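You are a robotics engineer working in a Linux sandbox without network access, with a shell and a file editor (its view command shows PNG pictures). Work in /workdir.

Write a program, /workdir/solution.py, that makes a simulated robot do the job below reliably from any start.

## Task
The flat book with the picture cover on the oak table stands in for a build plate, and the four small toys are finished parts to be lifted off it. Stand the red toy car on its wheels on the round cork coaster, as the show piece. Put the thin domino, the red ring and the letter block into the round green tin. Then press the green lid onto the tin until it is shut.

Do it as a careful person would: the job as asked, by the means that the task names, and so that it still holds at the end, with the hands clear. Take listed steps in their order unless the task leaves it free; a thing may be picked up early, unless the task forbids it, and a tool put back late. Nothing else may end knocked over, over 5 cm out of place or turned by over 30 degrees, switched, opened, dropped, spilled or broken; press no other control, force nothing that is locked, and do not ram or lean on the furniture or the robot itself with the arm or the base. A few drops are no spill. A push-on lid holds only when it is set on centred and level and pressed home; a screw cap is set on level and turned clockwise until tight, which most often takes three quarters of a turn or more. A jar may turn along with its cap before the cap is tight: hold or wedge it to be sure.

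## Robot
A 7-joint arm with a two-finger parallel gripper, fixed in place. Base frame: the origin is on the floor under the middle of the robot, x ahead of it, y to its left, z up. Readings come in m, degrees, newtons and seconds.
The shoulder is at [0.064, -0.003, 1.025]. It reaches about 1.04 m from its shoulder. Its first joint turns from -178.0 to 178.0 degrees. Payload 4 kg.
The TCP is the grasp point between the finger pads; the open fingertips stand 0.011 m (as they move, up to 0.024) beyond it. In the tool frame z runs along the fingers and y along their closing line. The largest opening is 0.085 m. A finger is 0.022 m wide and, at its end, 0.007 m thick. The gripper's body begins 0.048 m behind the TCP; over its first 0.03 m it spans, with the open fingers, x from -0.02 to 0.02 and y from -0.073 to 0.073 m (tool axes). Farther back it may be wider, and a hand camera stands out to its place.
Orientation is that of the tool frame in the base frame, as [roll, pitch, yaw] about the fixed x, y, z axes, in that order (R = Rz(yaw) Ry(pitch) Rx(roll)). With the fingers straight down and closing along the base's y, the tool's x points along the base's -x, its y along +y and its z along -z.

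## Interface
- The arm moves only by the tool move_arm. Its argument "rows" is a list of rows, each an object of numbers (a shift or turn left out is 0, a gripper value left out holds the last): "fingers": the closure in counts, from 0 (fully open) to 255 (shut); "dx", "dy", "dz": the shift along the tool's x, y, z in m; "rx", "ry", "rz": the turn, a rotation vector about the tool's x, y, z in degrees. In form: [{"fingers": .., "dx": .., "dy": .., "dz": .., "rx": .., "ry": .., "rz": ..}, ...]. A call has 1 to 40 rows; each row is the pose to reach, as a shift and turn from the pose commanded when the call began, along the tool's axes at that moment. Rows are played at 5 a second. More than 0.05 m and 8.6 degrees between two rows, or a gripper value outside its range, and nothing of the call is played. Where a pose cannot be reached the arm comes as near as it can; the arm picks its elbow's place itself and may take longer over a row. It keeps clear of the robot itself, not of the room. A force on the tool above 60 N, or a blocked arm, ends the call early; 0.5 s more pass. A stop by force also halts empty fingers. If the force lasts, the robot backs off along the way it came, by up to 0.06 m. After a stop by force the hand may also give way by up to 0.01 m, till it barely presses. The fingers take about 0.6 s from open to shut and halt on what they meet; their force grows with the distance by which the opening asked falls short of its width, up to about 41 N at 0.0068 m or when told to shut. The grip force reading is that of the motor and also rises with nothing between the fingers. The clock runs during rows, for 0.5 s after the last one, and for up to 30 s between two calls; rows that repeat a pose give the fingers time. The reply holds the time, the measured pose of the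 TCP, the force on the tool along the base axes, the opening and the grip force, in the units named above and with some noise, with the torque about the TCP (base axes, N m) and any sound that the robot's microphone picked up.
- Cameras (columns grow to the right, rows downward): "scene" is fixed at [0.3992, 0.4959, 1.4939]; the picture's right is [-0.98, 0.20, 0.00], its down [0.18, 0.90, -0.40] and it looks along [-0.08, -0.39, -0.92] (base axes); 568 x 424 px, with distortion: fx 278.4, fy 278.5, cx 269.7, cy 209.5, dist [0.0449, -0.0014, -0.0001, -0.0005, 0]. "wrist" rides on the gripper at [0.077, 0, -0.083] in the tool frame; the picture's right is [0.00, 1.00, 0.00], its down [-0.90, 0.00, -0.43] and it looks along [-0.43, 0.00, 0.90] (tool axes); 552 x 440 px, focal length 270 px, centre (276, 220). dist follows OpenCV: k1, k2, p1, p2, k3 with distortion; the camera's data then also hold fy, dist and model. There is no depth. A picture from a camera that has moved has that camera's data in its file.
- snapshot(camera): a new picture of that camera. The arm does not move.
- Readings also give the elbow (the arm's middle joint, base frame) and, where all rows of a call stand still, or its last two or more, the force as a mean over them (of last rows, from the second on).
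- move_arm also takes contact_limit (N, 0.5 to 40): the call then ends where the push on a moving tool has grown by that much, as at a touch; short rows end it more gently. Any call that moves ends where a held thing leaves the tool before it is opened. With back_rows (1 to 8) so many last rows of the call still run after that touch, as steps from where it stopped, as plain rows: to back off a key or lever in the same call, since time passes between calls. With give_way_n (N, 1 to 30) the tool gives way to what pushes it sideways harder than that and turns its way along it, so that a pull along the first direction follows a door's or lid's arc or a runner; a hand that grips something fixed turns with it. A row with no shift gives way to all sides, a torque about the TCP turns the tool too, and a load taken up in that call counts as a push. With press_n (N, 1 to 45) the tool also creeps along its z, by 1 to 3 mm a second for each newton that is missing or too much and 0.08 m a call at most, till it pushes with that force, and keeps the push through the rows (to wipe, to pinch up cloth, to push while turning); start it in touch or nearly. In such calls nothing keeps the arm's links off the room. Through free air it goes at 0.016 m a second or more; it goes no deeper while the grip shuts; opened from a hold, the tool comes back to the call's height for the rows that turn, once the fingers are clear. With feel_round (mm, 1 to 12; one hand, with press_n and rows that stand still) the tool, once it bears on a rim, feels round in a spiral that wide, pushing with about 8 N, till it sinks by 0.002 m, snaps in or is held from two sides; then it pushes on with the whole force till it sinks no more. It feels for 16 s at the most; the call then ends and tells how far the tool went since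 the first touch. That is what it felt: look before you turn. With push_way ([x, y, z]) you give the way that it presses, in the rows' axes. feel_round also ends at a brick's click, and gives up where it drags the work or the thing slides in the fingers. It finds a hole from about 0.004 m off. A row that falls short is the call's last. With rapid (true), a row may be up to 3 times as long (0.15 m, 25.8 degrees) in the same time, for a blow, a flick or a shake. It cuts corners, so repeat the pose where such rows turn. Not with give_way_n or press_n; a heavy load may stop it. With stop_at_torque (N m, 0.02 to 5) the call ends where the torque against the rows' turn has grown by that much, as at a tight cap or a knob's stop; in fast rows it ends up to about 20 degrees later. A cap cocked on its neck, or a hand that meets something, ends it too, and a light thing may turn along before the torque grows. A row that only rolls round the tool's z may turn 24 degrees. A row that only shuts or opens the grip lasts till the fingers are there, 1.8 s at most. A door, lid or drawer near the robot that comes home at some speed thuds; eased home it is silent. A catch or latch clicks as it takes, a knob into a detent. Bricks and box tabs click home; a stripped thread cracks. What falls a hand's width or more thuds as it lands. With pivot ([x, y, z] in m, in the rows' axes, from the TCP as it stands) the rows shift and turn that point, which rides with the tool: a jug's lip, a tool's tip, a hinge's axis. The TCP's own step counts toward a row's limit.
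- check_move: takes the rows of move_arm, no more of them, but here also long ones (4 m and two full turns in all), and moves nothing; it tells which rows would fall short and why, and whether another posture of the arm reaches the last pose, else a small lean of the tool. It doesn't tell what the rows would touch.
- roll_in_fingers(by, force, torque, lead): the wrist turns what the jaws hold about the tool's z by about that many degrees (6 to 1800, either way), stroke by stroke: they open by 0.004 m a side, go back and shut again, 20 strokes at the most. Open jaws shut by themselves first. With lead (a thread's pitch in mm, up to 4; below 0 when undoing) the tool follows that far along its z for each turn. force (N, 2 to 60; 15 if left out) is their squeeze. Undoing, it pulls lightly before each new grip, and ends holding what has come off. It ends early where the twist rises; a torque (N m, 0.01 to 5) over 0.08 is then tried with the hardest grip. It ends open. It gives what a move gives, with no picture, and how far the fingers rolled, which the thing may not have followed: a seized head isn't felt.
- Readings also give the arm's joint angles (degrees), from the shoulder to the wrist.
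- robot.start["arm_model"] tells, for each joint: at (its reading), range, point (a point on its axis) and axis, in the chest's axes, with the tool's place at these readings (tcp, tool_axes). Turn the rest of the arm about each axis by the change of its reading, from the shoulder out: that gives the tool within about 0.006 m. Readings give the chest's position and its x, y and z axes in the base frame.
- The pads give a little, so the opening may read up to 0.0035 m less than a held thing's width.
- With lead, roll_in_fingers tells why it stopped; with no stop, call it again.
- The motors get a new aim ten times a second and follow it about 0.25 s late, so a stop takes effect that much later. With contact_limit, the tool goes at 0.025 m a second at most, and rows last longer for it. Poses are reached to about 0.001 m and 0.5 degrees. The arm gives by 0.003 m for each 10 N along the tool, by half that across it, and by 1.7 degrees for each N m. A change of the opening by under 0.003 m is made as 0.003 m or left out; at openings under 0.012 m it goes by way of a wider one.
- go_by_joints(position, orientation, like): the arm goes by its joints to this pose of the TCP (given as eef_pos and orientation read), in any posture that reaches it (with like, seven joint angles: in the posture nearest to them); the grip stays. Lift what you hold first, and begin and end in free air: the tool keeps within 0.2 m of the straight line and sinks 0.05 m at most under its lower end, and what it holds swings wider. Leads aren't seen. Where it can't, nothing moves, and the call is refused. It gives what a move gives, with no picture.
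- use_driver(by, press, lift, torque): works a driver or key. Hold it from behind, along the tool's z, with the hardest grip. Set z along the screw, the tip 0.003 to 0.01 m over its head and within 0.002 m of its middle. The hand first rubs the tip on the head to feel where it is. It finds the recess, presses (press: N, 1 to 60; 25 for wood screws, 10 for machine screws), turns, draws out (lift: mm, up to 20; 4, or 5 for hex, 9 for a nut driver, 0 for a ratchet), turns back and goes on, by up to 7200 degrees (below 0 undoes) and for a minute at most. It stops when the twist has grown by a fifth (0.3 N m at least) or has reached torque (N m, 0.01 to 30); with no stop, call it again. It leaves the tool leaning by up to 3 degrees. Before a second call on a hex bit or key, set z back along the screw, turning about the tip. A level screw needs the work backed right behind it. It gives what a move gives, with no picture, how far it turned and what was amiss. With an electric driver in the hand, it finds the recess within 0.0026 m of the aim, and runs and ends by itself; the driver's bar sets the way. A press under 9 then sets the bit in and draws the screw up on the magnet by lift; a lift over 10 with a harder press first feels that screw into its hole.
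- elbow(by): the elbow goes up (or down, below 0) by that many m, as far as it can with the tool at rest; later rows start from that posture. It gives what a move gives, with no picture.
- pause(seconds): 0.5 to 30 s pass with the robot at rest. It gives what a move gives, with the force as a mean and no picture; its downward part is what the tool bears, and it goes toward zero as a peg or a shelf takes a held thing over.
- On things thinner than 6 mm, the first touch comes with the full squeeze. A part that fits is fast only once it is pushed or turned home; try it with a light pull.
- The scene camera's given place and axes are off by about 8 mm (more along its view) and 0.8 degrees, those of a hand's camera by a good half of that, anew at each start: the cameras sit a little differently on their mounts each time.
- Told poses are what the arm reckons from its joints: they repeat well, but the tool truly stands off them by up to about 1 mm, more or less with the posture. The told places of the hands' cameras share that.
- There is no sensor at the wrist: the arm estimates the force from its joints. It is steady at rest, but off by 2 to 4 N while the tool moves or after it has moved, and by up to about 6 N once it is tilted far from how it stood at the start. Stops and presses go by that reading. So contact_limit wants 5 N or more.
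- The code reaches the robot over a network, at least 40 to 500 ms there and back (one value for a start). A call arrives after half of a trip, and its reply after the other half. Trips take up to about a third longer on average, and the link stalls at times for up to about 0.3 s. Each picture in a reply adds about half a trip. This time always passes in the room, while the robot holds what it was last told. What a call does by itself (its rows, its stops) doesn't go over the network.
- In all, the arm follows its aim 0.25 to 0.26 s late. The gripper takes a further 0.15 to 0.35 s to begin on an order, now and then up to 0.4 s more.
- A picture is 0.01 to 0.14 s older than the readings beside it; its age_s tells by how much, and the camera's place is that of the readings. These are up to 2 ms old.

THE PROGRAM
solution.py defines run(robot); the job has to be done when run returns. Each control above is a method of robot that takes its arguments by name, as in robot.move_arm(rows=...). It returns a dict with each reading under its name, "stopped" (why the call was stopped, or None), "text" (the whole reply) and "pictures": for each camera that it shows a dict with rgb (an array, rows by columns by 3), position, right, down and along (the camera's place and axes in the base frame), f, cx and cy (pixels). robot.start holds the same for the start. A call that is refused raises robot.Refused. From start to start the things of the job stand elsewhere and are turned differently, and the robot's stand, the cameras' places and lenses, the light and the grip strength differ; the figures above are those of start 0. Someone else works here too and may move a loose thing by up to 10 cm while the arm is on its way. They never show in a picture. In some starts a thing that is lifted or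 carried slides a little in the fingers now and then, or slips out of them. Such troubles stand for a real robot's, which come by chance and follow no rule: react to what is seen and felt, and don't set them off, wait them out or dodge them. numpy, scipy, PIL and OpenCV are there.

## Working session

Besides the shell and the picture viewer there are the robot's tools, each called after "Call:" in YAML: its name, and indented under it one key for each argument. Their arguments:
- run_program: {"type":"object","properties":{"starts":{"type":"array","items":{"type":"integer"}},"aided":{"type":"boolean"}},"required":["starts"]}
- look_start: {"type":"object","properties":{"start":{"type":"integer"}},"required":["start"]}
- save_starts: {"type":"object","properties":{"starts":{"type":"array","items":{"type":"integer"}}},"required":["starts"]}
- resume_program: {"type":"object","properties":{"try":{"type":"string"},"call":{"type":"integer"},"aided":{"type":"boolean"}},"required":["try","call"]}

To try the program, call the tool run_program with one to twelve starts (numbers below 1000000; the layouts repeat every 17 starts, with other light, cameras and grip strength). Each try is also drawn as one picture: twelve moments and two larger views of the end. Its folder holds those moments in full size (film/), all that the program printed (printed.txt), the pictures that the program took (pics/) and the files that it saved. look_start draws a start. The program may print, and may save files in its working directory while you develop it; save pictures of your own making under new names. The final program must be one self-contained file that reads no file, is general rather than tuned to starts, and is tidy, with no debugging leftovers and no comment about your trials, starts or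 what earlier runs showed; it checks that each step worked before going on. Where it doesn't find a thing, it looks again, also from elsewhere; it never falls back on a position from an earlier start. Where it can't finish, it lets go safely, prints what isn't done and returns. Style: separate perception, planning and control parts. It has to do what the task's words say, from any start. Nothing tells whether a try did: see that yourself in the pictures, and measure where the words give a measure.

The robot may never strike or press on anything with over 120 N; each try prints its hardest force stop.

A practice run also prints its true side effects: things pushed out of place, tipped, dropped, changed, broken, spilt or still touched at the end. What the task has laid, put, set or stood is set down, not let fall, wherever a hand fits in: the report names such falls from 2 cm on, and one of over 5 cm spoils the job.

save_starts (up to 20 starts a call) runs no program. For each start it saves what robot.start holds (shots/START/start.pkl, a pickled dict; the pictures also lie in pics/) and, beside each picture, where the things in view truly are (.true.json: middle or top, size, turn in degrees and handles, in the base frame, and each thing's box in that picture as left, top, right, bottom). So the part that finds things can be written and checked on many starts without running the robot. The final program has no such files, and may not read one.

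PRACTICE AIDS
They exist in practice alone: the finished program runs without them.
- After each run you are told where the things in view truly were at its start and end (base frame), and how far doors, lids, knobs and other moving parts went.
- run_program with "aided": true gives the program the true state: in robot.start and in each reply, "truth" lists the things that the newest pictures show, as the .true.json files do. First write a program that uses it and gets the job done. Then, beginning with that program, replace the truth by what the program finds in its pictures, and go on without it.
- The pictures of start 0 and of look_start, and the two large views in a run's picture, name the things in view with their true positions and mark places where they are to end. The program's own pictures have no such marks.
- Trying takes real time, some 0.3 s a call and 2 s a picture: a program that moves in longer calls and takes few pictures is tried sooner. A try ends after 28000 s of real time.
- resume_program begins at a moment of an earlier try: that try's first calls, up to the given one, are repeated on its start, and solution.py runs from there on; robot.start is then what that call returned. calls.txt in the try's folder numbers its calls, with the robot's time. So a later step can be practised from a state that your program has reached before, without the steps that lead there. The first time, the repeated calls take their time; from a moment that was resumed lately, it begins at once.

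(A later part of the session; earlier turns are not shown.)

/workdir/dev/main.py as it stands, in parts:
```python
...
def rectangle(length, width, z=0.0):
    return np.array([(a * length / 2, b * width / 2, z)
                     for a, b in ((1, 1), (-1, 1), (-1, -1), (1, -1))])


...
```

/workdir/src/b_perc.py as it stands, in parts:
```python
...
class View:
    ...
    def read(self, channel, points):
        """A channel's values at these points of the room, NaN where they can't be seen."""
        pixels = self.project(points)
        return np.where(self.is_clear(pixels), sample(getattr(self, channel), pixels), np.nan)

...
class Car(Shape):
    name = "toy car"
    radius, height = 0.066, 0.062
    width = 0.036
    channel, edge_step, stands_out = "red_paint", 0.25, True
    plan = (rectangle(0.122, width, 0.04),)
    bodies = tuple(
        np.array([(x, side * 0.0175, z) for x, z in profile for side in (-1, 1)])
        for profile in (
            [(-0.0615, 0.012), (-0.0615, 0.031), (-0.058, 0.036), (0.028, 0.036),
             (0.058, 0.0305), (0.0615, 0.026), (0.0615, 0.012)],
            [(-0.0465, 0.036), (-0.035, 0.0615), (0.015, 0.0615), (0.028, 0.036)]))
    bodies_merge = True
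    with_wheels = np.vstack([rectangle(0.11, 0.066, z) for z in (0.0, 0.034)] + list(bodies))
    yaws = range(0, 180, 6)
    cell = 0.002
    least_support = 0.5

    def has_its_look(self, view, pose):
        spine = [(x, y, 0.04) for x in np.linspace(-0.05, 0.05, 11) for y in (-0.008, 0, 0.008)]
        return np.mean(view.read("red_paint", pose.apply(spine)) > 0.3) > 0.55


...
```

```bash
cd /workdir; python3 - <<'E'
s=open('src/b_perc.py').read()
a=s.index('        np.array([(x, side * 0.0175, z)'); b=s.index('    bodies_merge = True')
s=s[:a]+'''        np.array([(x, side * 0.0168, z) for x, z in profile for side in (-1, 1)])
        for profile in (
            [(-0.0612, 0.013), (-0.0612, 0.033), (-0.0445, 0.039), (0.0255, 0.039),
             (0.0612, 0.028), (0.0612, 0.013)],
            [(-0.0445, 0.039), (-0.0335, 0.0603), (0.0125, 0.0603), (0.0255, 0.039)]))
'''+s[b:]
s=s.replace("plan = (rectangle(0.122, width, 0.04),)","plan = (rectangle(0.116, width, 0.04),)")
open('src/b_perc.py','w').write(s)
E
OMP_NUM_THREADS=1 python3 dev/t_find.py car,ring,block,coaster,tin,lid | grep -v -E "^(3[6-9]|4[0-3]) .* 0/"
```

```text
== toy car 72 time 0.27
 1 survey         3/4 xy max   1.5 z  -2.3/ 3.2 yaw   0.9 sup 0.92 5:0.80L
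 2 survey         3/6 xy max   1.9 z  -6.3/ 7.3 yaw 178.1 sup 0.74 0:0.82L 6:0.67L 8:0.88L
 3 calib          9/9 xy max   1.5 z   1.3/ 2.7 yaw   0.2 sup 0.81 
 4 calib          9/9 xy max   1.0 z  -0.7/ 1.5 yaw   0.4 sup 0.71 
 5 calib          9/9 xy max   1.1 z   0.6/ 3.0 yaw   0.7 sup 0.76 
 6 car            9/9 xy max   3.2 z  -3.5/21.9 yaw 177.3 sup 0.50 
 7 car at         9/9 xy max   0.9 z  -1.5/ 2.4 yaw   0.4 sup 0.75 
13 car placed     9/9 xy max   1.2 z  -0.1/ 1.7 yaw   1.0 sup 0.64 
14 domino         5/5 xy max  19.3 z  -1.4/ 2.8 yaw 179.4 sup 0.57 
20 red ring       3/3 xy max   2.1 z  -0.8/ 1.3 yaw   0.4 sup 0.64 
== red ring 195 time 0.04
 1 survey         8/9 xy max   4.7 z  -7.5/ 8.2 yaw   0.0 sup 1.00 4:1.00L
 2 survey         9/9 xy max   4.2 z  -7.6/ 8.2 yaw   0.0 sup 1.00 
 3 calib          9/9 xy max   2.6 z  -6.4/ 7.3 yaw   0.0 sup 1.00 
 4 calib          8/9 xy max   2.6 z  -6.0/ 6.6 yaw   0.0 sup 1.00 7:1.00
 5 calib          9/9 xy max   4.1 z  -6.1/ 6.9 yaw   0.0 sup 1.00 
 6 car            9/9 xy max   3.2 z  -3.8/ 5.3 yaw   0.0 sup 0.89 
 7 car at         9/9 xy max   1.4 z  -1.1/ 2.2 yaw   0.0 sup 0.76 
 8 car grip       9/9 xy max   1.5 z  -1.1/ 2.3 yaw   0.0 sup 0.74 
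 9 car lifted     9/9 xy max   2.7 z  -2.5/ 4.2 yaw   0.0 sup 0.75 
10 car before     1/1 xy max   1.6 z  -2.5/ 2.5 yaw   0.0 sup 0.83 
14 domino         9/9 xy max   3.5 z  -4.5/ 5.7 yaw   0.0 sup 0.96 
15 domino above   9/9 xy max   3.2 z  -2.5/ 3.7 yaw   0.0 sup 0.85 
16 domino grip    2/2 xy max  19.1 z  -6.4/11.1 yaw   0.0 sup 0.58 
17 domino lifted  9/9 xy max   2.7 z  -2.1/ 3.8 yaw   0.0 sup 0.80 
20 red ring       8/9 xy max   1.1 z  -4.5/ 5.9 yaw   0.0 sup 0.99 0:1.00
21 red ring above 9/9 xy max   3.7 z  -3.9/ 5.1 yaw   0.0 sup 0.81 
22 red ring grip  8/9 xy max   1.7 z  -1.9/ 2.9 yaw   0.0 sup 0.80 6:0.51L
23 red ring lifte 1/1 xy max   1.9 z  -4.4/ 4.4 yaw   0.0 sup 0.81 
25 red ring place 5/8 xy max   3.3 z  -4.4/ 5.3 yaw   0.0 sup 0.90 4:0.99L 5:1.00L 8:1.00L
26 letter block   1/1 xy max   3.1 z  -3.6/ 3.6 yaw   0.0 sup 0.96 
27 letter block a 1/1 xy max   2.9 z  -2.7/ 2.7 yaw   0.0 sup 0.91 
30 letter block o 8/8 xy max   2.0 z  -3.8/ 4.9 yaw   0.0 sup 1.00 
31 letter block p 8/8 xy max   2.0 z  -3.9/ 5.1 yaw   0.0 sup 1.00 
32 tin            6/8 xy max   2.2 z  -3.6/ 4.7 yaw   0.0 sup 0.61 4:1.00L 8:0.99L
38 lid over       1/8 xy max   1.0 z   1.8/ 1.8 yaw   0.0 sup 0.66 0:0.00L 2:0.00L 3:0.00L 4:0.00L 5:0.00L 7:0.00L 8:0.00L
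40 lid touch      1/5 xy max   0.8 z  -0.2/ 0.2 yaw   0.0 sup 0.80 0:0.00L 5:0.00L 7:0.00L 8:0.00L
42 lid done       1/5 xy max   3.8 z  -3.8/ 3.8 yaw   0.0 sup 0.80 0:0.00L 5:0.00L 7:0.00L 8:0.00L
== letter block 103 time 0.18
 0 survey         0/4 0:0.66L 2:0.80L 5:0.80L 8:0.98L
 1 survey         0/9 0:0.69L 1:0.63L 2:0.77L 3:0.74L 4:0.75L 5:0.67L 6:0.62L 7:0.62L 8:0.54L
 2 survey         0/5 0:0.75L 2:0.85L 3:0.71L 4:0.79L 5:0.75L
 3 calib          9/9 xy max   1.9 z  -5.2/ 5.9 yaw   0.1 sup 0.64 
 4 calib          9/9 xy max   2.5 z  -2.7/ 4.1 yaw   0.4 sup 0.85 
 5 calib          9/9 xy max   1.5 z  -4.7/ 6.3 yaw   0.3 sup 0.94 
14 domino         9/9 xy max   6.8 z  -6.7/ 7.2 yaw   0.3 sup 0.98 
20 red ring       2/2 xy max   4.0 z  -4.7/ 6.1 yaw   0.1 sup 1.00 
26 letter block   9/9 xy max   1.2 z  -5.2/ 5.9 yaw   0.3 sup 0.85 
27 letter block a 9/9 xy max   3.8 z  -5.3/ 6.1 yaw   0.3 sup 0.84 
31 letter block p 8/8 xy max   1.3 z   0.0/ 1.4 yaw   0.4 sup 0.85 
32 tin            6/8 xy max   2.5 z   4.4/ 7.0 yaw   1.6 sup 0.72 4:0.68L 5:0.79L
38 lid over       1/8 xy max   4.0 z   6.9/ 6.9 yaw   0.3 sup 0.78 0:0.38L 2:0.61L 3:0.21L 4:0.17L 5:0.18L 6:0.38L 8:0.50L
40 lid touch      1/2 xy max   3.1 z   4.0/ 4.0 yaw   0.6 sup 0.70 4:0.31L
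== coaster 44 time 0.11
 1 survey         7/7 xy max   3.4 z   0.0/ 0.0 yaw   0.0 sup 0.88 
 2 survey         9/9 xy max   2.0 z   0.0/ 0.0 yaw   0.0 sup 0.84 
 3 calib          2/2 xy max   6.1 z   0.0/ 0.0 yaw   0.0 sup 0.60 
 4 calib          5/5 xy max   4.1 z   0.0/ 0.0 yaw   0.0 sup 0.88 
 5 calib          8/8 xy max   7.0 z  -0.0/ 0.0 yaw   0.0 sup 0.82 
10 car before     9/9 xy max   1.8 z  -0.0/ 0.0 yaw   0.0 sup 0.85 
13 car placed     3/3 xy max   1.0 z  -0.0/ 0.0 yaw   0.0 sup 0.92 
14 domino         1/1 xy max   0.7 z  -0.0/ 0.0 yaw   0.0 sup 0.88 
== games tin 104 time 0.15
 0 survey         6/6 xy max   1.7 z   0.5/ 0.5 yaw   0.0 sup 0.87 
18 domino over    7/9 xy max   1.7 z   0.4/ 0.5 yaw   0.0 sup 0.60 5:0.72 6:0.82
19 domino placed  8/9 xy max   2.7 z   0.4/ 0.5 yaw   0.0 sup 0.57 5:0.73
24 red ring over  8/9 xy max   1.4 z   0.4/ 0.4 yaw   0.0 sup 0.67 3:0.69
25 red ring place 8/9 xy max   1.5 z   0.4/ 0.5 yaw   0.0 sup 0.66 5:0.34
30 letter block o 9/9 xy max   1.4 z   0.4/ 0.6 yaw   0.0 sup 0.71 
31 letter block p 9/9 xy max   1.3 z   0.4/ 0.5 yaw   0.0 sup 0.71 
32 tin            9/9 xy max   1.9 z   0.5/ 0.5 yaw   0.0 sup 0.81 
38 lid over       1/9 xy max   1.6 z   0.5/ 0.5 yaw   0.0 sup 0.99 0:0.06L 2:0.17L 3:0.10L 4:0.16L 5:0.08L 6:0.05L 7:0.01L 8:0.15L
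40 lid touch      1/9 xy max   1.5 z   0.5/ 0.5 yaw   0.0 sup 1.00 0:0.00L 2:0.11L 3:0.22L 4:0.37L 5:0.01L 6:0.04L 7:0.01L 8:0.25L
42 lid done       1/9 xy max   0.9 z   0.4/ 0.4 yaw   0.0 sup 0.77 0:0.20L 2:0.41L 3:0.21L 4:0.08L 5:0.17L 6:0.12L 7:0.11L 8:0.39L
== lid 53 time 0.05
 0 survey         0/4 1:0.14 4:0.02 7:0.18 8:0.46
 1 survey         4/9 xy max   1.0 z  -0.0/ 0.0 yaw   0.0 sup 0.56 0:0.37 1:0.40 3:0.44 4:0.01 5:0.03
33 lid far        0/9 0:0.04 1:0.00 2:0.13 3:0.00 4:0.01 5:0.00 6:0.03 7:0.00 8:0.03
34 lid            0/7 0:0.00 2:0.04 3:0.00 4:0.00 5:0.00 7:0.28 8:0.00
35 lid above      0/8 0:0.13 2:0.10 3:0.09 4:0.09 5:0.00 6:0.08 7:0.11 8:0.00
```

```bash
cd /workdir && ls -la . src dev && cat src/a_head.py
```

```text
.:
total 40
drwxr-xr-x  8 agent agent 4096 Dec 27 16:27 .
drwxr-xr-x 22 root  root  4096 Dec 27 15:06 ..
drwxr-xr-x  2 agent agent 4096 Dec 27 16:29 dev
drwxr-xr-x  2 agent agent 4096 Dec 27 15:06 pics
drwxr-xr-x 13 agent agent 4096 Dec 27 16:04 runs
drwxr-xr-x 19 agent agent 4096 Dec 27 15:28 shots
-rw-r--r--  1 agent agent 7381 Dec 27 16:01 solution.py
drwxr-xr-x  2 agent agent 4096 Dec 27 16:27 src
drwxr-xr-x  3 agent agent 4096 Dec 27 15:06 start0

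dev:
total 13636
drwxr-xr-x 2 agent agent    4096 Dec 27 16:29 .
drwxr-xr-x 8 agent agent    4096 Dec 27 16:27 ..
-rw-r--r-- 1 agent agent    7381 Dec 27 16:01 aided1.py
-rw-r--r-- 1 agent agent    3835 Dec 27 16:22 cam.py
-rw-r--r-- 1 agent agent     688 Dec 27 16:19 inhand.py
-rw-r--r-- 1 agent agent    1781 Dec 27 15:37 lib0.py
-rw-r--r-- 1 agent agent    2908 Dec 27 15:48 lib1.py
-rw-r--r-- 1 agent agent    1301 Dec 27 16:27 load.py
-rw-r--r-- 1 agent agent     423 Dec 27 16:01 logsheet.py
-rw-r--r-- 1 agent agent   24984 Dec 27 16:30 main.py
-rw-r--r-- 1 agent agent    1043 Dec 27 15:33 mont.py
-rw-r--r-- 1 agent agent    1058 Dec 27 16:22 mounts.pkl
-rw-r--r-- 1 agent agent 2434280 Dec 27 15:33 ms0.png
-rw-r--r-- 1 agent agent 2467775 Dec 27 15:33 ms1.png
-rw-r--r-- 1 agent agent 1951617 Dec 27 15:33 ms2.png
-rw-r--r-- 1 agent agent 2146110 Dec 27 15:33 mw0.png
-rw-r--r-- 1 agent agent 2205730 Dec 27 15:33 mw1.png
-rw-r--r-- 1 agent agent 1824659 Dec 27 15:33 mw2.png
-rw-r--r-- 1 agent agent   62729 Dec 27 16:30 res.pkl
-rw-r--r-- 1 agent agent     528 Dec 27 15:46 sheet.py
-rw-r--r-- 1 agent agent     500 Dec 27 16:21 t_cal.py
-rw-r--r-- 1 agent agent     900 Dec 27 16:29 t_carmodel.py
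-rw-r--r-- 1 agent agent    2125 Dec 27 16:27 t_find.py
-rw-r--r-- 1 agent agent    1045 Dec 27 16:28 t_show.py
-rw-r--r-- 1 agent agent  756955 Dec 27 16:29 v.png

src:
total 36
drwxr-xr-x 2 agent agent  4096 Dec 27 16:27 .
drwxr-xr-x 8 agent agent  4096 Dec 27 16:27 ..
-rw-r--r-- 1 agent agent  3121 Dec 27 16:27 a_head.py
-rw-r--r-- 1 agent agent 21863 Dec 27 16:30 b_perc.py
"""Stand the toy car on the coaster, put the other toys into the tin and press the lid on.

The file has four parts: perception (pictures to poses), planning (poses to hand poses and
paths), control (the arm's calls) and the job, which ties them together and checks each step.
Lengths are in metres, angles in degrees, and poses in the robot's base frame.
"""

import itertools
from dataclasses import dataclass
from functools import cached_property

import cv2
import numpy as np
from scipy import fft, ndimage
from scipy.optimize import least_squares
from scipy.spatial.transform import Rotation

# ======================================================================================
# Geometry
# ======================================================================================

UP = np.array([0.0, 0.0, 1.0])
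TABLE_TOP = 0.76
FULL_OPENING = 0.085


def bearing(vector):
    """The direction of a vector seen from above."""
    return float(np.degrees(np.arctan2(vector[1], vector[0])))


def level_vector(heading):
    return np.array([np.cos(np.radians(heading)), np.sin(np.radians(heading)), 0.0])


def level_distance(a, b):
    return float(np.hypot(a[0] - b[0], a[1] - b[1]))


def wrapped(angle):
    return (angle + 180.0) % 360.0 - 180.0


def at_height(point, z):
    return np.array([point[0], point[1], z])


def turn(axis, angle):
    return Rotation.from_euler(axis, angle, degrees=True).as_matrix()


def circle(radius, z=0.0, centre=(0.0, 0.0), count=72):
    angles = np.linspace(0.0, 2 * np.pi, count, endpoint=False)
    return np.column_stack([centre[0] + radius * np.cos(angles),
                            centre[1] + radius * np.sin(angles), np.full(count, z)])


def rectangle(length, width, z=0.0):
    return np.array([(a * length / 2, b * width / 2, z)
                     for a, b in ((1, 1), (-1, 1), (-1, -1), (1, -1))])


def fingertip_reach(opening):
    """How far the fingertips stand beyond the TCP: they swing forward as they shut."""
    swing = 0.0376 - (FULL_OPENING - opening) / 2
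    return 0.011 + 0.92 * (np.sqrt(0.0571 ** 2 - swing ** 2) - 0.043)


@dataclass(frozen=True, eq=False)
class Pose:
    position: np.ndarray
    axes: np.ndarray

    @classmethod
    def level(cls, position, yaw=0.0):
        return cls(np.array(position, float), turn("z", yaw))

    @property
    def yaw(self):
        return bearing(self.axes[:, 0])

    @property
    def tilt(self):
        return float(np.degrees(np.arccos(min(1.0, abs(self.axes[2, 2])))))

    def apply(self, points):
        return np.asarray(points) @ self.axes.T + self.position

    def inverse(self):
        return Pose(-self.axes.T @ self.position, self.axes.T)

    def shifted(self, shift):
        return Pose(self.position + shift, self.axes)

    def nudged(self, change):
        """Shifted by change[:3] and turned about its origin by change[3:] (radians)."""
        return Pose(self.position + change[:3],
                    Rotation.from_rotvec(change[3:]).as_matrix() @ self.axes)

    def __matmul__(self, other):
        return Pose(self.apply(other.position), self.axes @ other.axes)
```

```bash
cd /workdir && cat src/b_perc.py
```

```text
# ======================================================================================
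# Perception
# ======================================================================================

class View:
    """A picture of the wrist camera, with the geometry to go between it and the room."""

    def __init__(self, picture, tool, opening, mount_error):
        self.rgb = np.asarray(picture["rgb"], np.uint8)
        axes = np.column_stack([picture["right"], picture["down"], picture["along"]])
        self.told = Pose(np.array(picture["position"], float),
                         Rotation.from_matrix(axes).as_matrix())
        self.focal = np.array([picture["f"], picture.get("fy", picture["f"])], float)
        self.middle = np.array([picture["cx"], picture["cy"]], float)
        self.remount(mount_error)
        self.clear = np.ones(self.rgb.shape[:2], np.uint8)
        self._hide_fingers(tool, opening)

    def remount(self, mount_error):
        self.camera = self.told @ Pose.level(np.zeros(3)).nudged(mount_error)

    def project(self, points):
        local = (np.asarray(points) - self.camera.position) @ self.camera.axes
        return local[..., :2] / np.maximum(local[..., 2:], 1e-3) * self.focal + self.middle

    def on_level(self, pixels, z):
        """Where the rays through these pixels meet the level plane at height z."""
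        flat = (np.asarray(pixels, float) - self.middle) / self.focal
        rays = np.concatenate([flat, np.ones_like(flat[..., :1])], -1) @ self.camera.axes.T
        reach = (z - self.camera.position[2]) / np.minimum(rays[..., 2:], -0.05)
        return self.camera.position + reach * rays

    def pixel_size(self, point):
        depth = (point - self.camera.position) @ self.camera.axes[:, 2]
        return max(depth, 0.02) / self.focal[0]

    def hide(self, points):
        """Mark what lies behind the convex body with these corners as not to be seen."""
        corners = np.clip(self.project(points), -5000, 5000).round().astype(np.int32)
        cv2.fillConvexPoly(self.clear, cv2.convexHull(corners), 0)

    def _hide_fingers(self, tool, opening):
        gap, tip = opening / 2, fingertip_reach(opening)
        pad = [(0.0125, gap - 0.001, tip + 0.001), (0.0125, gap + 0.009, tip + 0.001),
               (0.0125, gap - 0.001, tip - 0.04), (0.0125, gap + 0.017, tip - 0.035)]
        links = [(0.016, gap - 0.003, tip - 0.036), (0.016, gap + 0.036, tip - 0.045),
                 (0.02, 0.0, -0.05), (0.02, 0.075, -0.06), (0.02, 0.0, -0.08)]
        for part, side in itertools.product((pad, links), (-1, 1)):
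            self.hide(tool.apply([(face * x, side * y, z) for x, y, z in part for face in (-1, 1)]))

    def is_clear(self, pixels):
        return sample(self.clear, pixels, cv2.INTER_NEAREST) > 0

    def read(self, channel, points):
        """A channel's values at these points of the room, NaN where they can't be seen."""
        pixels = self.project(points)
        return np.where(self.is_clear(pixels), sample(getattr(self, channel), pixels), np.nan)

    @cached_property
    def _logs(self):
        return np.log(cv2.GaussianBlur(self.rgb.astype(np.float32), (0, 0), 0.6) + 14.0)

    @cached_property
    def brightness(self):
        return self._logs.mean(axis=2)

    @cached_property
    def redness(self):
        return self._logs[..., 0] - self._logs[..., 1]

    @cached_property
    def red_paint(self):
        """From 0 on wood and paper to 1 on red paint, whatever the shading."""
        return np.clip((self.redness - 0.3) / 0.55, 0.0, 1.0)

    @cached_property
    def green_paint(self):
        return np.clip((0.15 - self.redness) / 0.5, 0.0, 1.0)

    @cached_property
    def blueness(self):
        return self._logs[..., 2] - self._logs[..., 0]

    @cached_property
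    def colour(self):
        return np.dstack([self.brightness, 2.0 * self.redness, self.blueness])


def sample(image, pixels, interpolation=cv2.INTER_LINEAR):
    """An image's values at a list or a grid of pixel places; 0 outside of it."""
    grid = np.asarray(pixels, np.float32)
    if grid.ndim == 2:
        return sample(image, grid[None], interpolation)[0]
    return cv2.remap(image, np.ascontiguousarray(grid), None, interpolation)


def ray_meeting(first, first_pixels, second, second_pixels):
    """The heights at which pairs of rays come closest, and the level gaps that remain there."""
    low, high = ((first.on_level(first_pixels, z) - second.on_level(second_pixels, z))[:, :2]
                 for z in (0.0, 1.0))
    slope = high - low
    heights = -np.sum(low * slope, axis=1) / (np.sum(slope * slope, axis=1) + 1e-12)
    return heights, low + heights[:, None] * slope


def matched_details(views):
    """For pairs of views, the pixels of details near the table's top that both show."""
    sift = cv2.SIFT_create(nfeatures=1500, contrastThreshold=0.015)
    details = []
    for view in views:
        keys, descriptors = sift.detectAndCompute(
            cv2.cvtColor(view.rgb, cv2.COLOR_RGB2GRAY),
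            cv2.erode(view.clear, np.ones((15, 15), np.uint8)))
        if len(keys) >= 10:
            details.append((view, np.array([key.pt for key in keys]) - 0.25, descriptors))
    pairs = []
    for (one, one_at, one_looks), (two, two_at, two_looks) in itertools.combinations(details, 2):
        matches = [best for best, rival in cv2.BFMatcher().knnMatch(one_looks, two_looks, k=2)
                   if best.distance < 0.8 * rival.distance]
        one_at = one_at[[match.queryIdx for match in matches]]
        two_at = two_at[[match.trainIdx for match in matches]]
        heights, gaps = ray_meeting(one, one_at, two, two_at)
        sound = (np.linalg.norm(gaps, axis=1) < 0.02) & (abs(heights - TABLE_TOP) < 0.07)
        if sound.sum() >= 8:
            pairs.append((one, one_at[sound], two, two_at[sound]))
    return pairs


def estimate_mount_error(views):
    """How the camera truly sits on the hand, as a shift and a turn from its told place.

    It is the place for which the rays to one detail from different views meet best.
    Also returns the number of matched details that it rests on.
    """
    pairs = matched_details(views)

    def misses(mount_error):
        for view in views:
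            view.remount(mount_error)
        gaps = [ray_meeting(*pair)[1].ravel() / 0.001 * min(1.0, np.sqrt(40 / len(pair[1])))
                for pair in pairs]
        return np.concatenate(gaps + [mount_error[:3] / 0.004, mount_error[3:] / 0.008])

    mount_error = least_squares(misses, np.zeros(6), loss="cauchy", x_scale=0.001).x
    misses(mount_error)
    return mount_error, sum(len(pair[1]) for pair in pairs)


class Shape:
    """What a thing looks like. Its origin is the middle of its foot, x runs along its length."""

    name = ""
    radius = 0.0            # of the upright cylinder that holds it
    height = 0.0
    channel = "colour"      # the channel of a view in which its edges show best
    edge_step = 0.06        # the least change of that channel that counts as an edge
    stands_out = False      # whether the channel always falls from the thing outward
    plan = ()               # convex outlines in one level plane, to find it from above
    bodies = ()             # convex bodies whose silhouettes give its exact pose
    bodies_merge = False    # whether they form one silhouette together
    yaws = (0,)             # the turns that look different from above
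    cell = 0.001            # the resolution at which to search for it
    least_support = 0.55    # the part of its visible outline that has to show as an edge
    least_seen = 0.5        # the part of its outline that has to be in sight

    def has_its_look(self, view, pose):
        raise NotImplementedError


def typical(values):
    """The median of the values that could be seen."""
    values = values[np.isfinite(values)]
    return float(np.median(values)) if len(values) >= 3 else np.nan


class Car(Shape):
    name = "toy car"
    radius, height = 0.066, 0.062
    width = 0.036
    channel, edge_step, stands_out = "red_paint", 0.25, True
    plan = (rectangle(0.116, width, 0.04),)
    bodies = tuple(
        np.array([(x, side * 0.0168, z) for x, z in profile for side in (-1, 1)])
        for profile in (
            [(-0.0612, 0.013), (-0.0612, 0.033), (-0.0445, 0.039), (0.0255, 0.039),
             (0.0612, 0.028), (0.0612, 0.013)],
            [(-0.0445, 0.039), (-0.0335, 0.0603), (0.0125, 0.0603), (0.0255, 0.039)]))
    bodies_merge = True
    with_wheels = np.vstack([rectangle(0.11, 0.066, z) for z in (0.0, 0.034)] + list(bodies))
    yaws = range(0, 180, 6)
    cell = 0.002
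    least_support = 0.5

    def has_its_look(self, view, pose):
        spine = [(x, y, 0.04) for x in np.linspace(-0.05, 0.05, 11) for y in (-0.008, 0, 0.008)]
        return np.mean(view.read("red_paint", pose.apply(spine)) > 0.3) > 0.55


class Ring(Shape):
    name = "red ring"
    radius, height = 0.029, 0.022
    width = 0.058
    channel, edge_step, stands_out = "red_paint", 0.25, True
    plan = (circle(0.029, 0.013), circle(0.014, 0.013))
    bodies = (np.vstack([circle(0.021 + 0.008 * np.cos(a), 0.011 + 0.011 * np.sin(a), count=48)
                         for a in np.radians(np.arange(-75, 76, 15))]),)
    cell = 0.0015

    def has_its_look(self, view, pose):
        wall = view.read("redness", pose.apply(circle(0.022, 0.016, count=24)))
        return typical(wall) > 0.6 and np.mean(wall < 0.3) < 0.25


class Domino(Shape):
    name = "domino"
    radius, height = 0.026, 0.008
    width = 0.024
    pips = np.array([(0.0113, 0.0), (0.0057, 0.0056), (0.0057, -0.0056), (0.0169, 0.0056),
                     (0.0169, -0.0056), (-0.0066, -0.0056), (-0.0178, 0.0056)]) * [1, -1]
    plan = (rectangle(0.047, 0.0232, height), *(circle(0.0019, 0.008, pip, 12) for pip in pips))
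    bodies = plan
    yaws = range(0, 360, 6)
    least_support = 0.5

    def has_its_look(self, view, pose):
        depths = [typical(view.read("brightness", pose.apply(circle(0.004, self.height, pip, 8))))
                  - view.read("brightness", pose.apply([(*pip, self.height)]))[0]
                  for pip in self.pips]
        return np.sum(np.array(depths) > 0.07) >= 6


class Block(Shape):
    name = "letter block"
    radius, height = 0.024, 0.034
    width = 0.034
    plan = (rectangle(0.0298, 0.0298, height), rectangle(0.0252, 0.0252, height))
    bodies = plan
    yaws = range(0, 90, 6)

    def has_its_look(self, view, pose):
        """Each of its faces has a dark blue frame round a light field."""
        framed = 0
        for yaw in (0, 90, 180, 270):
            side = pose @ Pose.level(np.zeros(3), yaw)
            frame, field = (side.apply([(x, y, self.height) for y in np.linspace(-0.008, 0.008, 7)])
                            for x in (0.0138, 0.0102))
            bluer = typical(view.read("blueness", frame) - view.read("blueness", field))
            darker = typical(view.read("brightness", field) - view.read("brightness", frame))
            framed += bluer > 0.03 and darker > 0.05
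        return framed >= 3


class Coaster(Shape):
    name = "coaster"
    radius, height = 0.05, 0.006
    plan = (circle(radius, height),)
    bodies = plan
    cell = 0.002
    least_support, least_seen = 0.45, 0.25

    def has_its_look(self, view, pose):
        """Cork has the hue of wood, but is speckled."""
        rings = [pose.apply(circle(r, self.height, count=round(r * 1800)))
                 for r in np.arange(0.02, 0.046, 0.005)]
        speckle = typical(np.concatenate([abs(np.diff(view.read("brightness", r))) for r in rings]))
        return speckle > 0.02 and 0.1 < typical(view.read("redness", np.vstack(rings))) < 0.6


class Tin(Shape):
    name = "tin"
    radius, height = 0.098, 0.085
    floor = 0.004
    plan = (circle(0.0973, height),)
    bodies = plan
    cell = 0.002
    least_seen = 0.4

    def has_its_look(self, view, pose):
        """Its inside is grey metal."""
        inside = np.vstack([circle(r, self.height) for r in (0.06, 0.075, 0.09)])
        return -0.3 < typical(view.read("redness", pose.apply(inside))) < 0.12


class Lid(Shape):
    name = "lid"
    radius, height = 0.101, 0.034
    top = 0.016
    width = 0.021   # of its knob
    channel, edge_step, stands_out = "green_paint", 0.2, True
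    plan = (circle(radius, top),)
    bodies = (np.vstack([circle(radius, 0.0, count=144), circle(radius, top - 0.001, count=144)]),)
    cell = 0.002
    least_seen = 0.4

    def has_its_look(self, view, pose):
        face = np.vstack([circle(r, self.top) for r in (0.04, 0.06, 0.08)])
        return typical(view.read("redness", pose.apply(face))) < -0.25


CAR, RING, DOMINO, BLOCK = Car(), Ring(), Domino(), Block()
COASTER, TIN, LID = Coaster(), Tin(), Lid()

# How far a fit may stray from its guess: shifts along x, y, z and turns (radians) about them.
ON_TABLE = np.array([0.02, 0.02, 0.0002, 1e-4, 1e-4, 0.3])
LYING_LEVEL = np.array([0.02, 0.02, 0.006, 1e-4, 1e-4, 0.3])
ANY_POSE = np.array([0.02, 0.02, 0.01, 0.05, 0.05, 0.3])


@dataclass(frozen=True, eq=False)
class Sighting:
    pose: Pose
    support: float   # the part of the visible outline that shows as an edge
    seen: float      # the part of the outline that is in sight


def walk_outline(corners, spacing):
    """Points along a convex hull in a plane: corner pairs, the mix between them, and normals."""
    order = cv2.convexHull(corners.astype(np.float32), returnPoints=False).ravel()
    following = np.roll(order, -1)
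    sides = corners[following] - corners[order]
    lengths = np.linalg.norm(sides, axis=1) + 1e-9
    ends = np.cumsum(lengths)
    count = int(np.clip(ends[-1] / spacing, 6, 400))
    way = (np.arange(count) + 0.5) * ends[-1] / count
    side = np.searchsorted(ends, way)
    mix = (1.0 - (ends[side] - way) / lengths[side])[:, None]
    normals = sides[side][:, ::-1] * [1, -1] / lengths[side, None]
    return order[side], following[side], mix, normals


def silhouette(shape, pose, view):
    """Points of a shape (in its own frame) that lie on its outline, and their pixel normals."""
    corners = [view.project(pose.apply(body)) for body in shape.bodies]
    points, normals = [], []
    for index, body in enumerate(shape.bodies):
        start, end, mix, outward = walk_outline(corners[index], 2.5)
        along = body[start] * (1 - mix) + body[end] * mix
        outside = np.ones(len(along), bool)
        if shape.bodies_merge:
            probes = view.project(pose.apply(along)) + outward
            for other in corners[:index] + corners[index + 1:]:
                hull = cv2.convexHull(other.astype(np.float32))
                outside &= [cv2.pointPolygonTest(hull, tuple(p), False) < 0 for p in probes]
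        points.append(along[outside])
        normals.append(outward[outside])
    return np.vstack(points), np.vstack(normals)


def edge_offsets(shape, view, pixels, normals, span):
    """How far along each normal the likeliest edge lies, in pixels; NaN where there is none."""
    steps = np.arange(-span - 1.5, span + 1.6, 0.5)
    lines = pixels[:, None] + steps[None, :, None] * normals[:, None]
    across = normals[:, None, ::-1] * [1, -1]
    profile = np.atleast_3d(sum(sample(getattr(view, shape.channel), lines + side * across)
                                for side in (-1, 0, 1)) / 3)
    change = profile[:, :-4] - profile[:, 4:]
    strength = change[..., 0] if shape.stands_out else np.linalg.norm(change, axis=2)
    clear = view.is_clear(lines)
    before, middle, after = strength[:, :-2], strength[:, 1:-1], strength[:, 2:]
    is_edge = (middle >= before) & (middle > after) & (middle > shape.edge_step)
    is_edge &= clear[:, :-6] & clear[:, 6:]
    places = steps[3:-3]
    merit = np.where(is_edge, middle * np.exp(-0.5 * (places / (0.7 * span)) ** 2), 0.0)
    rows, best = np.arange(len(pixels)), merit.argmax(axis=1)
    bend = (before - 2 * middle + after)[rows, best]
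    fine = 0.25 * (before - after)[rows, best] / np.minimum(bend, -1e-6)
    return np.where(is_edge[rows, best], places[best] + fine, np.nan)


def outline_edges(shape, pose, view, span):
    """The outline's points in sight, their normals, their edges' offsets, and the part in sight."""
    points, normals = silhouette(shape, pose, view)
    pixels = view.project(pose.apply(points))
    seen = view.is_clear(pixels - 2 * normals) & view.is_clear(pixels + 2 * normals)
    offsets = edge_offsets(shape, view, pixels, normals, span)
    return points[seen], normals[seen], offsets[seen], seen.mean()


def fit(shape, guess, views, freedom, doubt=0.004):
    """Move a guessed pose until the shape's outline lies on edges in all of these views.

    Blur and glare make an outline look wider or narrower, so each view's swell is fitted too.
    """
    spread = np.concatenate([freedom, np.full(len(views), 0.5)])
    change = np.zeros(len(spread))
    for shrink in (1.0, 1.0, 0.5, 0.25, 0.0):
        pose, ties = guess.nudged(change[:6]), []
        for view in views:
            span = max(2.0, round(min(shrink * doubt / view.pixel_size(pose.position), 40.0)))
            points, normals, offsets, _ = outline_edges(shape, pose, view, span)
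            found = np.isfinite(offsets)
            points, normals = points[found], normals[found]
            aims = np.sum(view.project(pose.apply(points)) * normals, axis=1) + offsets[found]
            ties.append((view, points, normals, aims, 0.3 * span))
        count = sum(len(tie[1]) for tie in ties)
        if count < 10:
            break

        def misses(trial):
            moved, parts = guess.nudged(trial[:6]), [trial / spread]
            for (view, points, normals, aims, scale), swell in zip(ties, trial[6:]):
                miss = np.sum(view.project(moved.apply(points)) * normals, axis=1) + swell - aims
                softened = np.sign(miss) * scale * np.sqrt(np.log1p((miss / scale) ** 2))
                parts.append(softened * np.sqrt(80.0 * len(views) / count))
            return np.concatenate(parts)

        change = least_squares(misses, change, x_scale=spread, max_nfev=15).x
    pose = guess.nudged(change[:6])
    _, _, offsets, seen = outline_edges(shape, pose, views[-1], 3.0)
    tolerance = max(1.1, 0.0007 / views[-1].pixel_size(pose.position))
    on_edge = abs(offsets - np.clip(change[-1], -1.0, 1.0)) < tolerance
    return Sighting(pose, float(on_edge.mean()) if len(on_edge) else 0.0, seen)


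def is_credible(shape, sighting, view):
    return (sighting.support >= shape.least_support and sighting.seen >= shape.least_seen
            and bool(shape.has_its_look(view, sighting.pose)))


def edge_directions(image, edge_step):
    """Per pixel a complex number with twice the edge's direction, of size 1 at a clear edge."""
    image = cv2.GaussianBlur(image, (0, 0), 0.7)
    slope = np.atleast_3d(cv2.Sobel(image, cv2.CV_32F, 1, 0) + 1j * cv2.Sobel(image, cv2.CV_32F, 0, 1))
    return (slope ** 2).sum(axis=2) / ((abs(slope) ** 2).sum(axis=2) + (2.5 * edge_step) ** 2)


def plan_template(shape, yaw, size):
    """The shape's plan as edge directions round pixel (0, 0), and the weight of each pixel."""
    directions, weights = np.zeros((size, size), np.complex64), np.zeros((size, size), np.float32)
    for outline in shape.plan:
        corners = (outline @ turn("z", yaw).T)[:, :2] / shape.cell
        start, end, mix, normals = walk_outline(corners, 0.7)
        columns, rows = (corners[start] * (1 - mix) + corners[end] * mix).round().astype(int).T
        np.add.at(directions, (rows, columns), (normals[:, 0] + 1j * normals[:, 1]) ** 2)
        np.add.at(weights, (rows, columns), 1.0)
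    return directions / weights.sum(), weights / weights.sum()


def propose(shape, view, foot, within, count=3):
    """Rough poses within a distance of foot, where the plan matches the view seen from above."""
    size = fft.next_fast_len(int(2 * (within + shape.radius) / shape.cell) + 4)
    offsets = np.stack(np.meshgrid(*[(np.arange(size) - size // 2) * shape.cell] * 2), axis=-1)
    plane = np.dstack([offsets + foot[:2], np.full((size, size), foot[2] + shape.plan[0][0, 2])])
    pixels = view.project(plane)
    clear = cv2.erode(view.is_clear(pixels).astype(np.uint8), np.ones((5, 5))).astype(np.float32)
    field = edge_directions(sample(getattr(view, shape.channel), pixels), shape.edge_step)
    field, clear = fft.fft2((field * clear).astype(np.complex64)), fft.rfft2(clear)
    best, best_yaw = np.zeros((size, size)), np.zeros((size, size))
    for yaw in shape.yaws:
        directions, weights = plan_template(shape, yaw, size)
        match = fft.ifft2(field * fft.fft2(directions).conj()).real
        seen = fft.irfft2(clear * fft.rfft2(weights).conj(), (size, size))
        score = np.where(seen > 0.8 * shape.least_seen, match / np.sqrt(np.maximum(seen, 0.1)), 0.0)
        best_yaw[score > best] = yaw
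        best = np.maximum(best, score)
    best[np.linalg.norm(offsets, axis=-1) > within] = 0.0
    is_peak = (best == ndimage.maximum_filter(best, int(0.02 / shape.cell))) & (best > 0.15)
    peaks = sorted(zip(*np.nonzero(is_peak)), key=lambda peak: -best[peak])
    return [Pose.level(at_height(plane[peak], foot[2]), best_yaw[peak]) for peak in peaks[:count]]


def find(shape, view, foot, within, freedom):
    """The best sighting of a shape within a distance of foot, or None."""
    guesses = propose(shape, view, foot, within)
    if shape is CAR:
        guesses += [guess @ Pose.level(np.zeros(3), 180) for guess in guesses]
    doubt = 0.012 if shape is CAR else 2.5 * shape.cell
    sightings = [fit(shape, guess, [view], freedom, doubt) for guess in guesses]
    credible = [sighting for sighting in sightings if is_credible(shape, sighting, view)]
    return max(credible, key=lambda sighting: sighting.support * sighting.seen ** 0.3, default=None)
```

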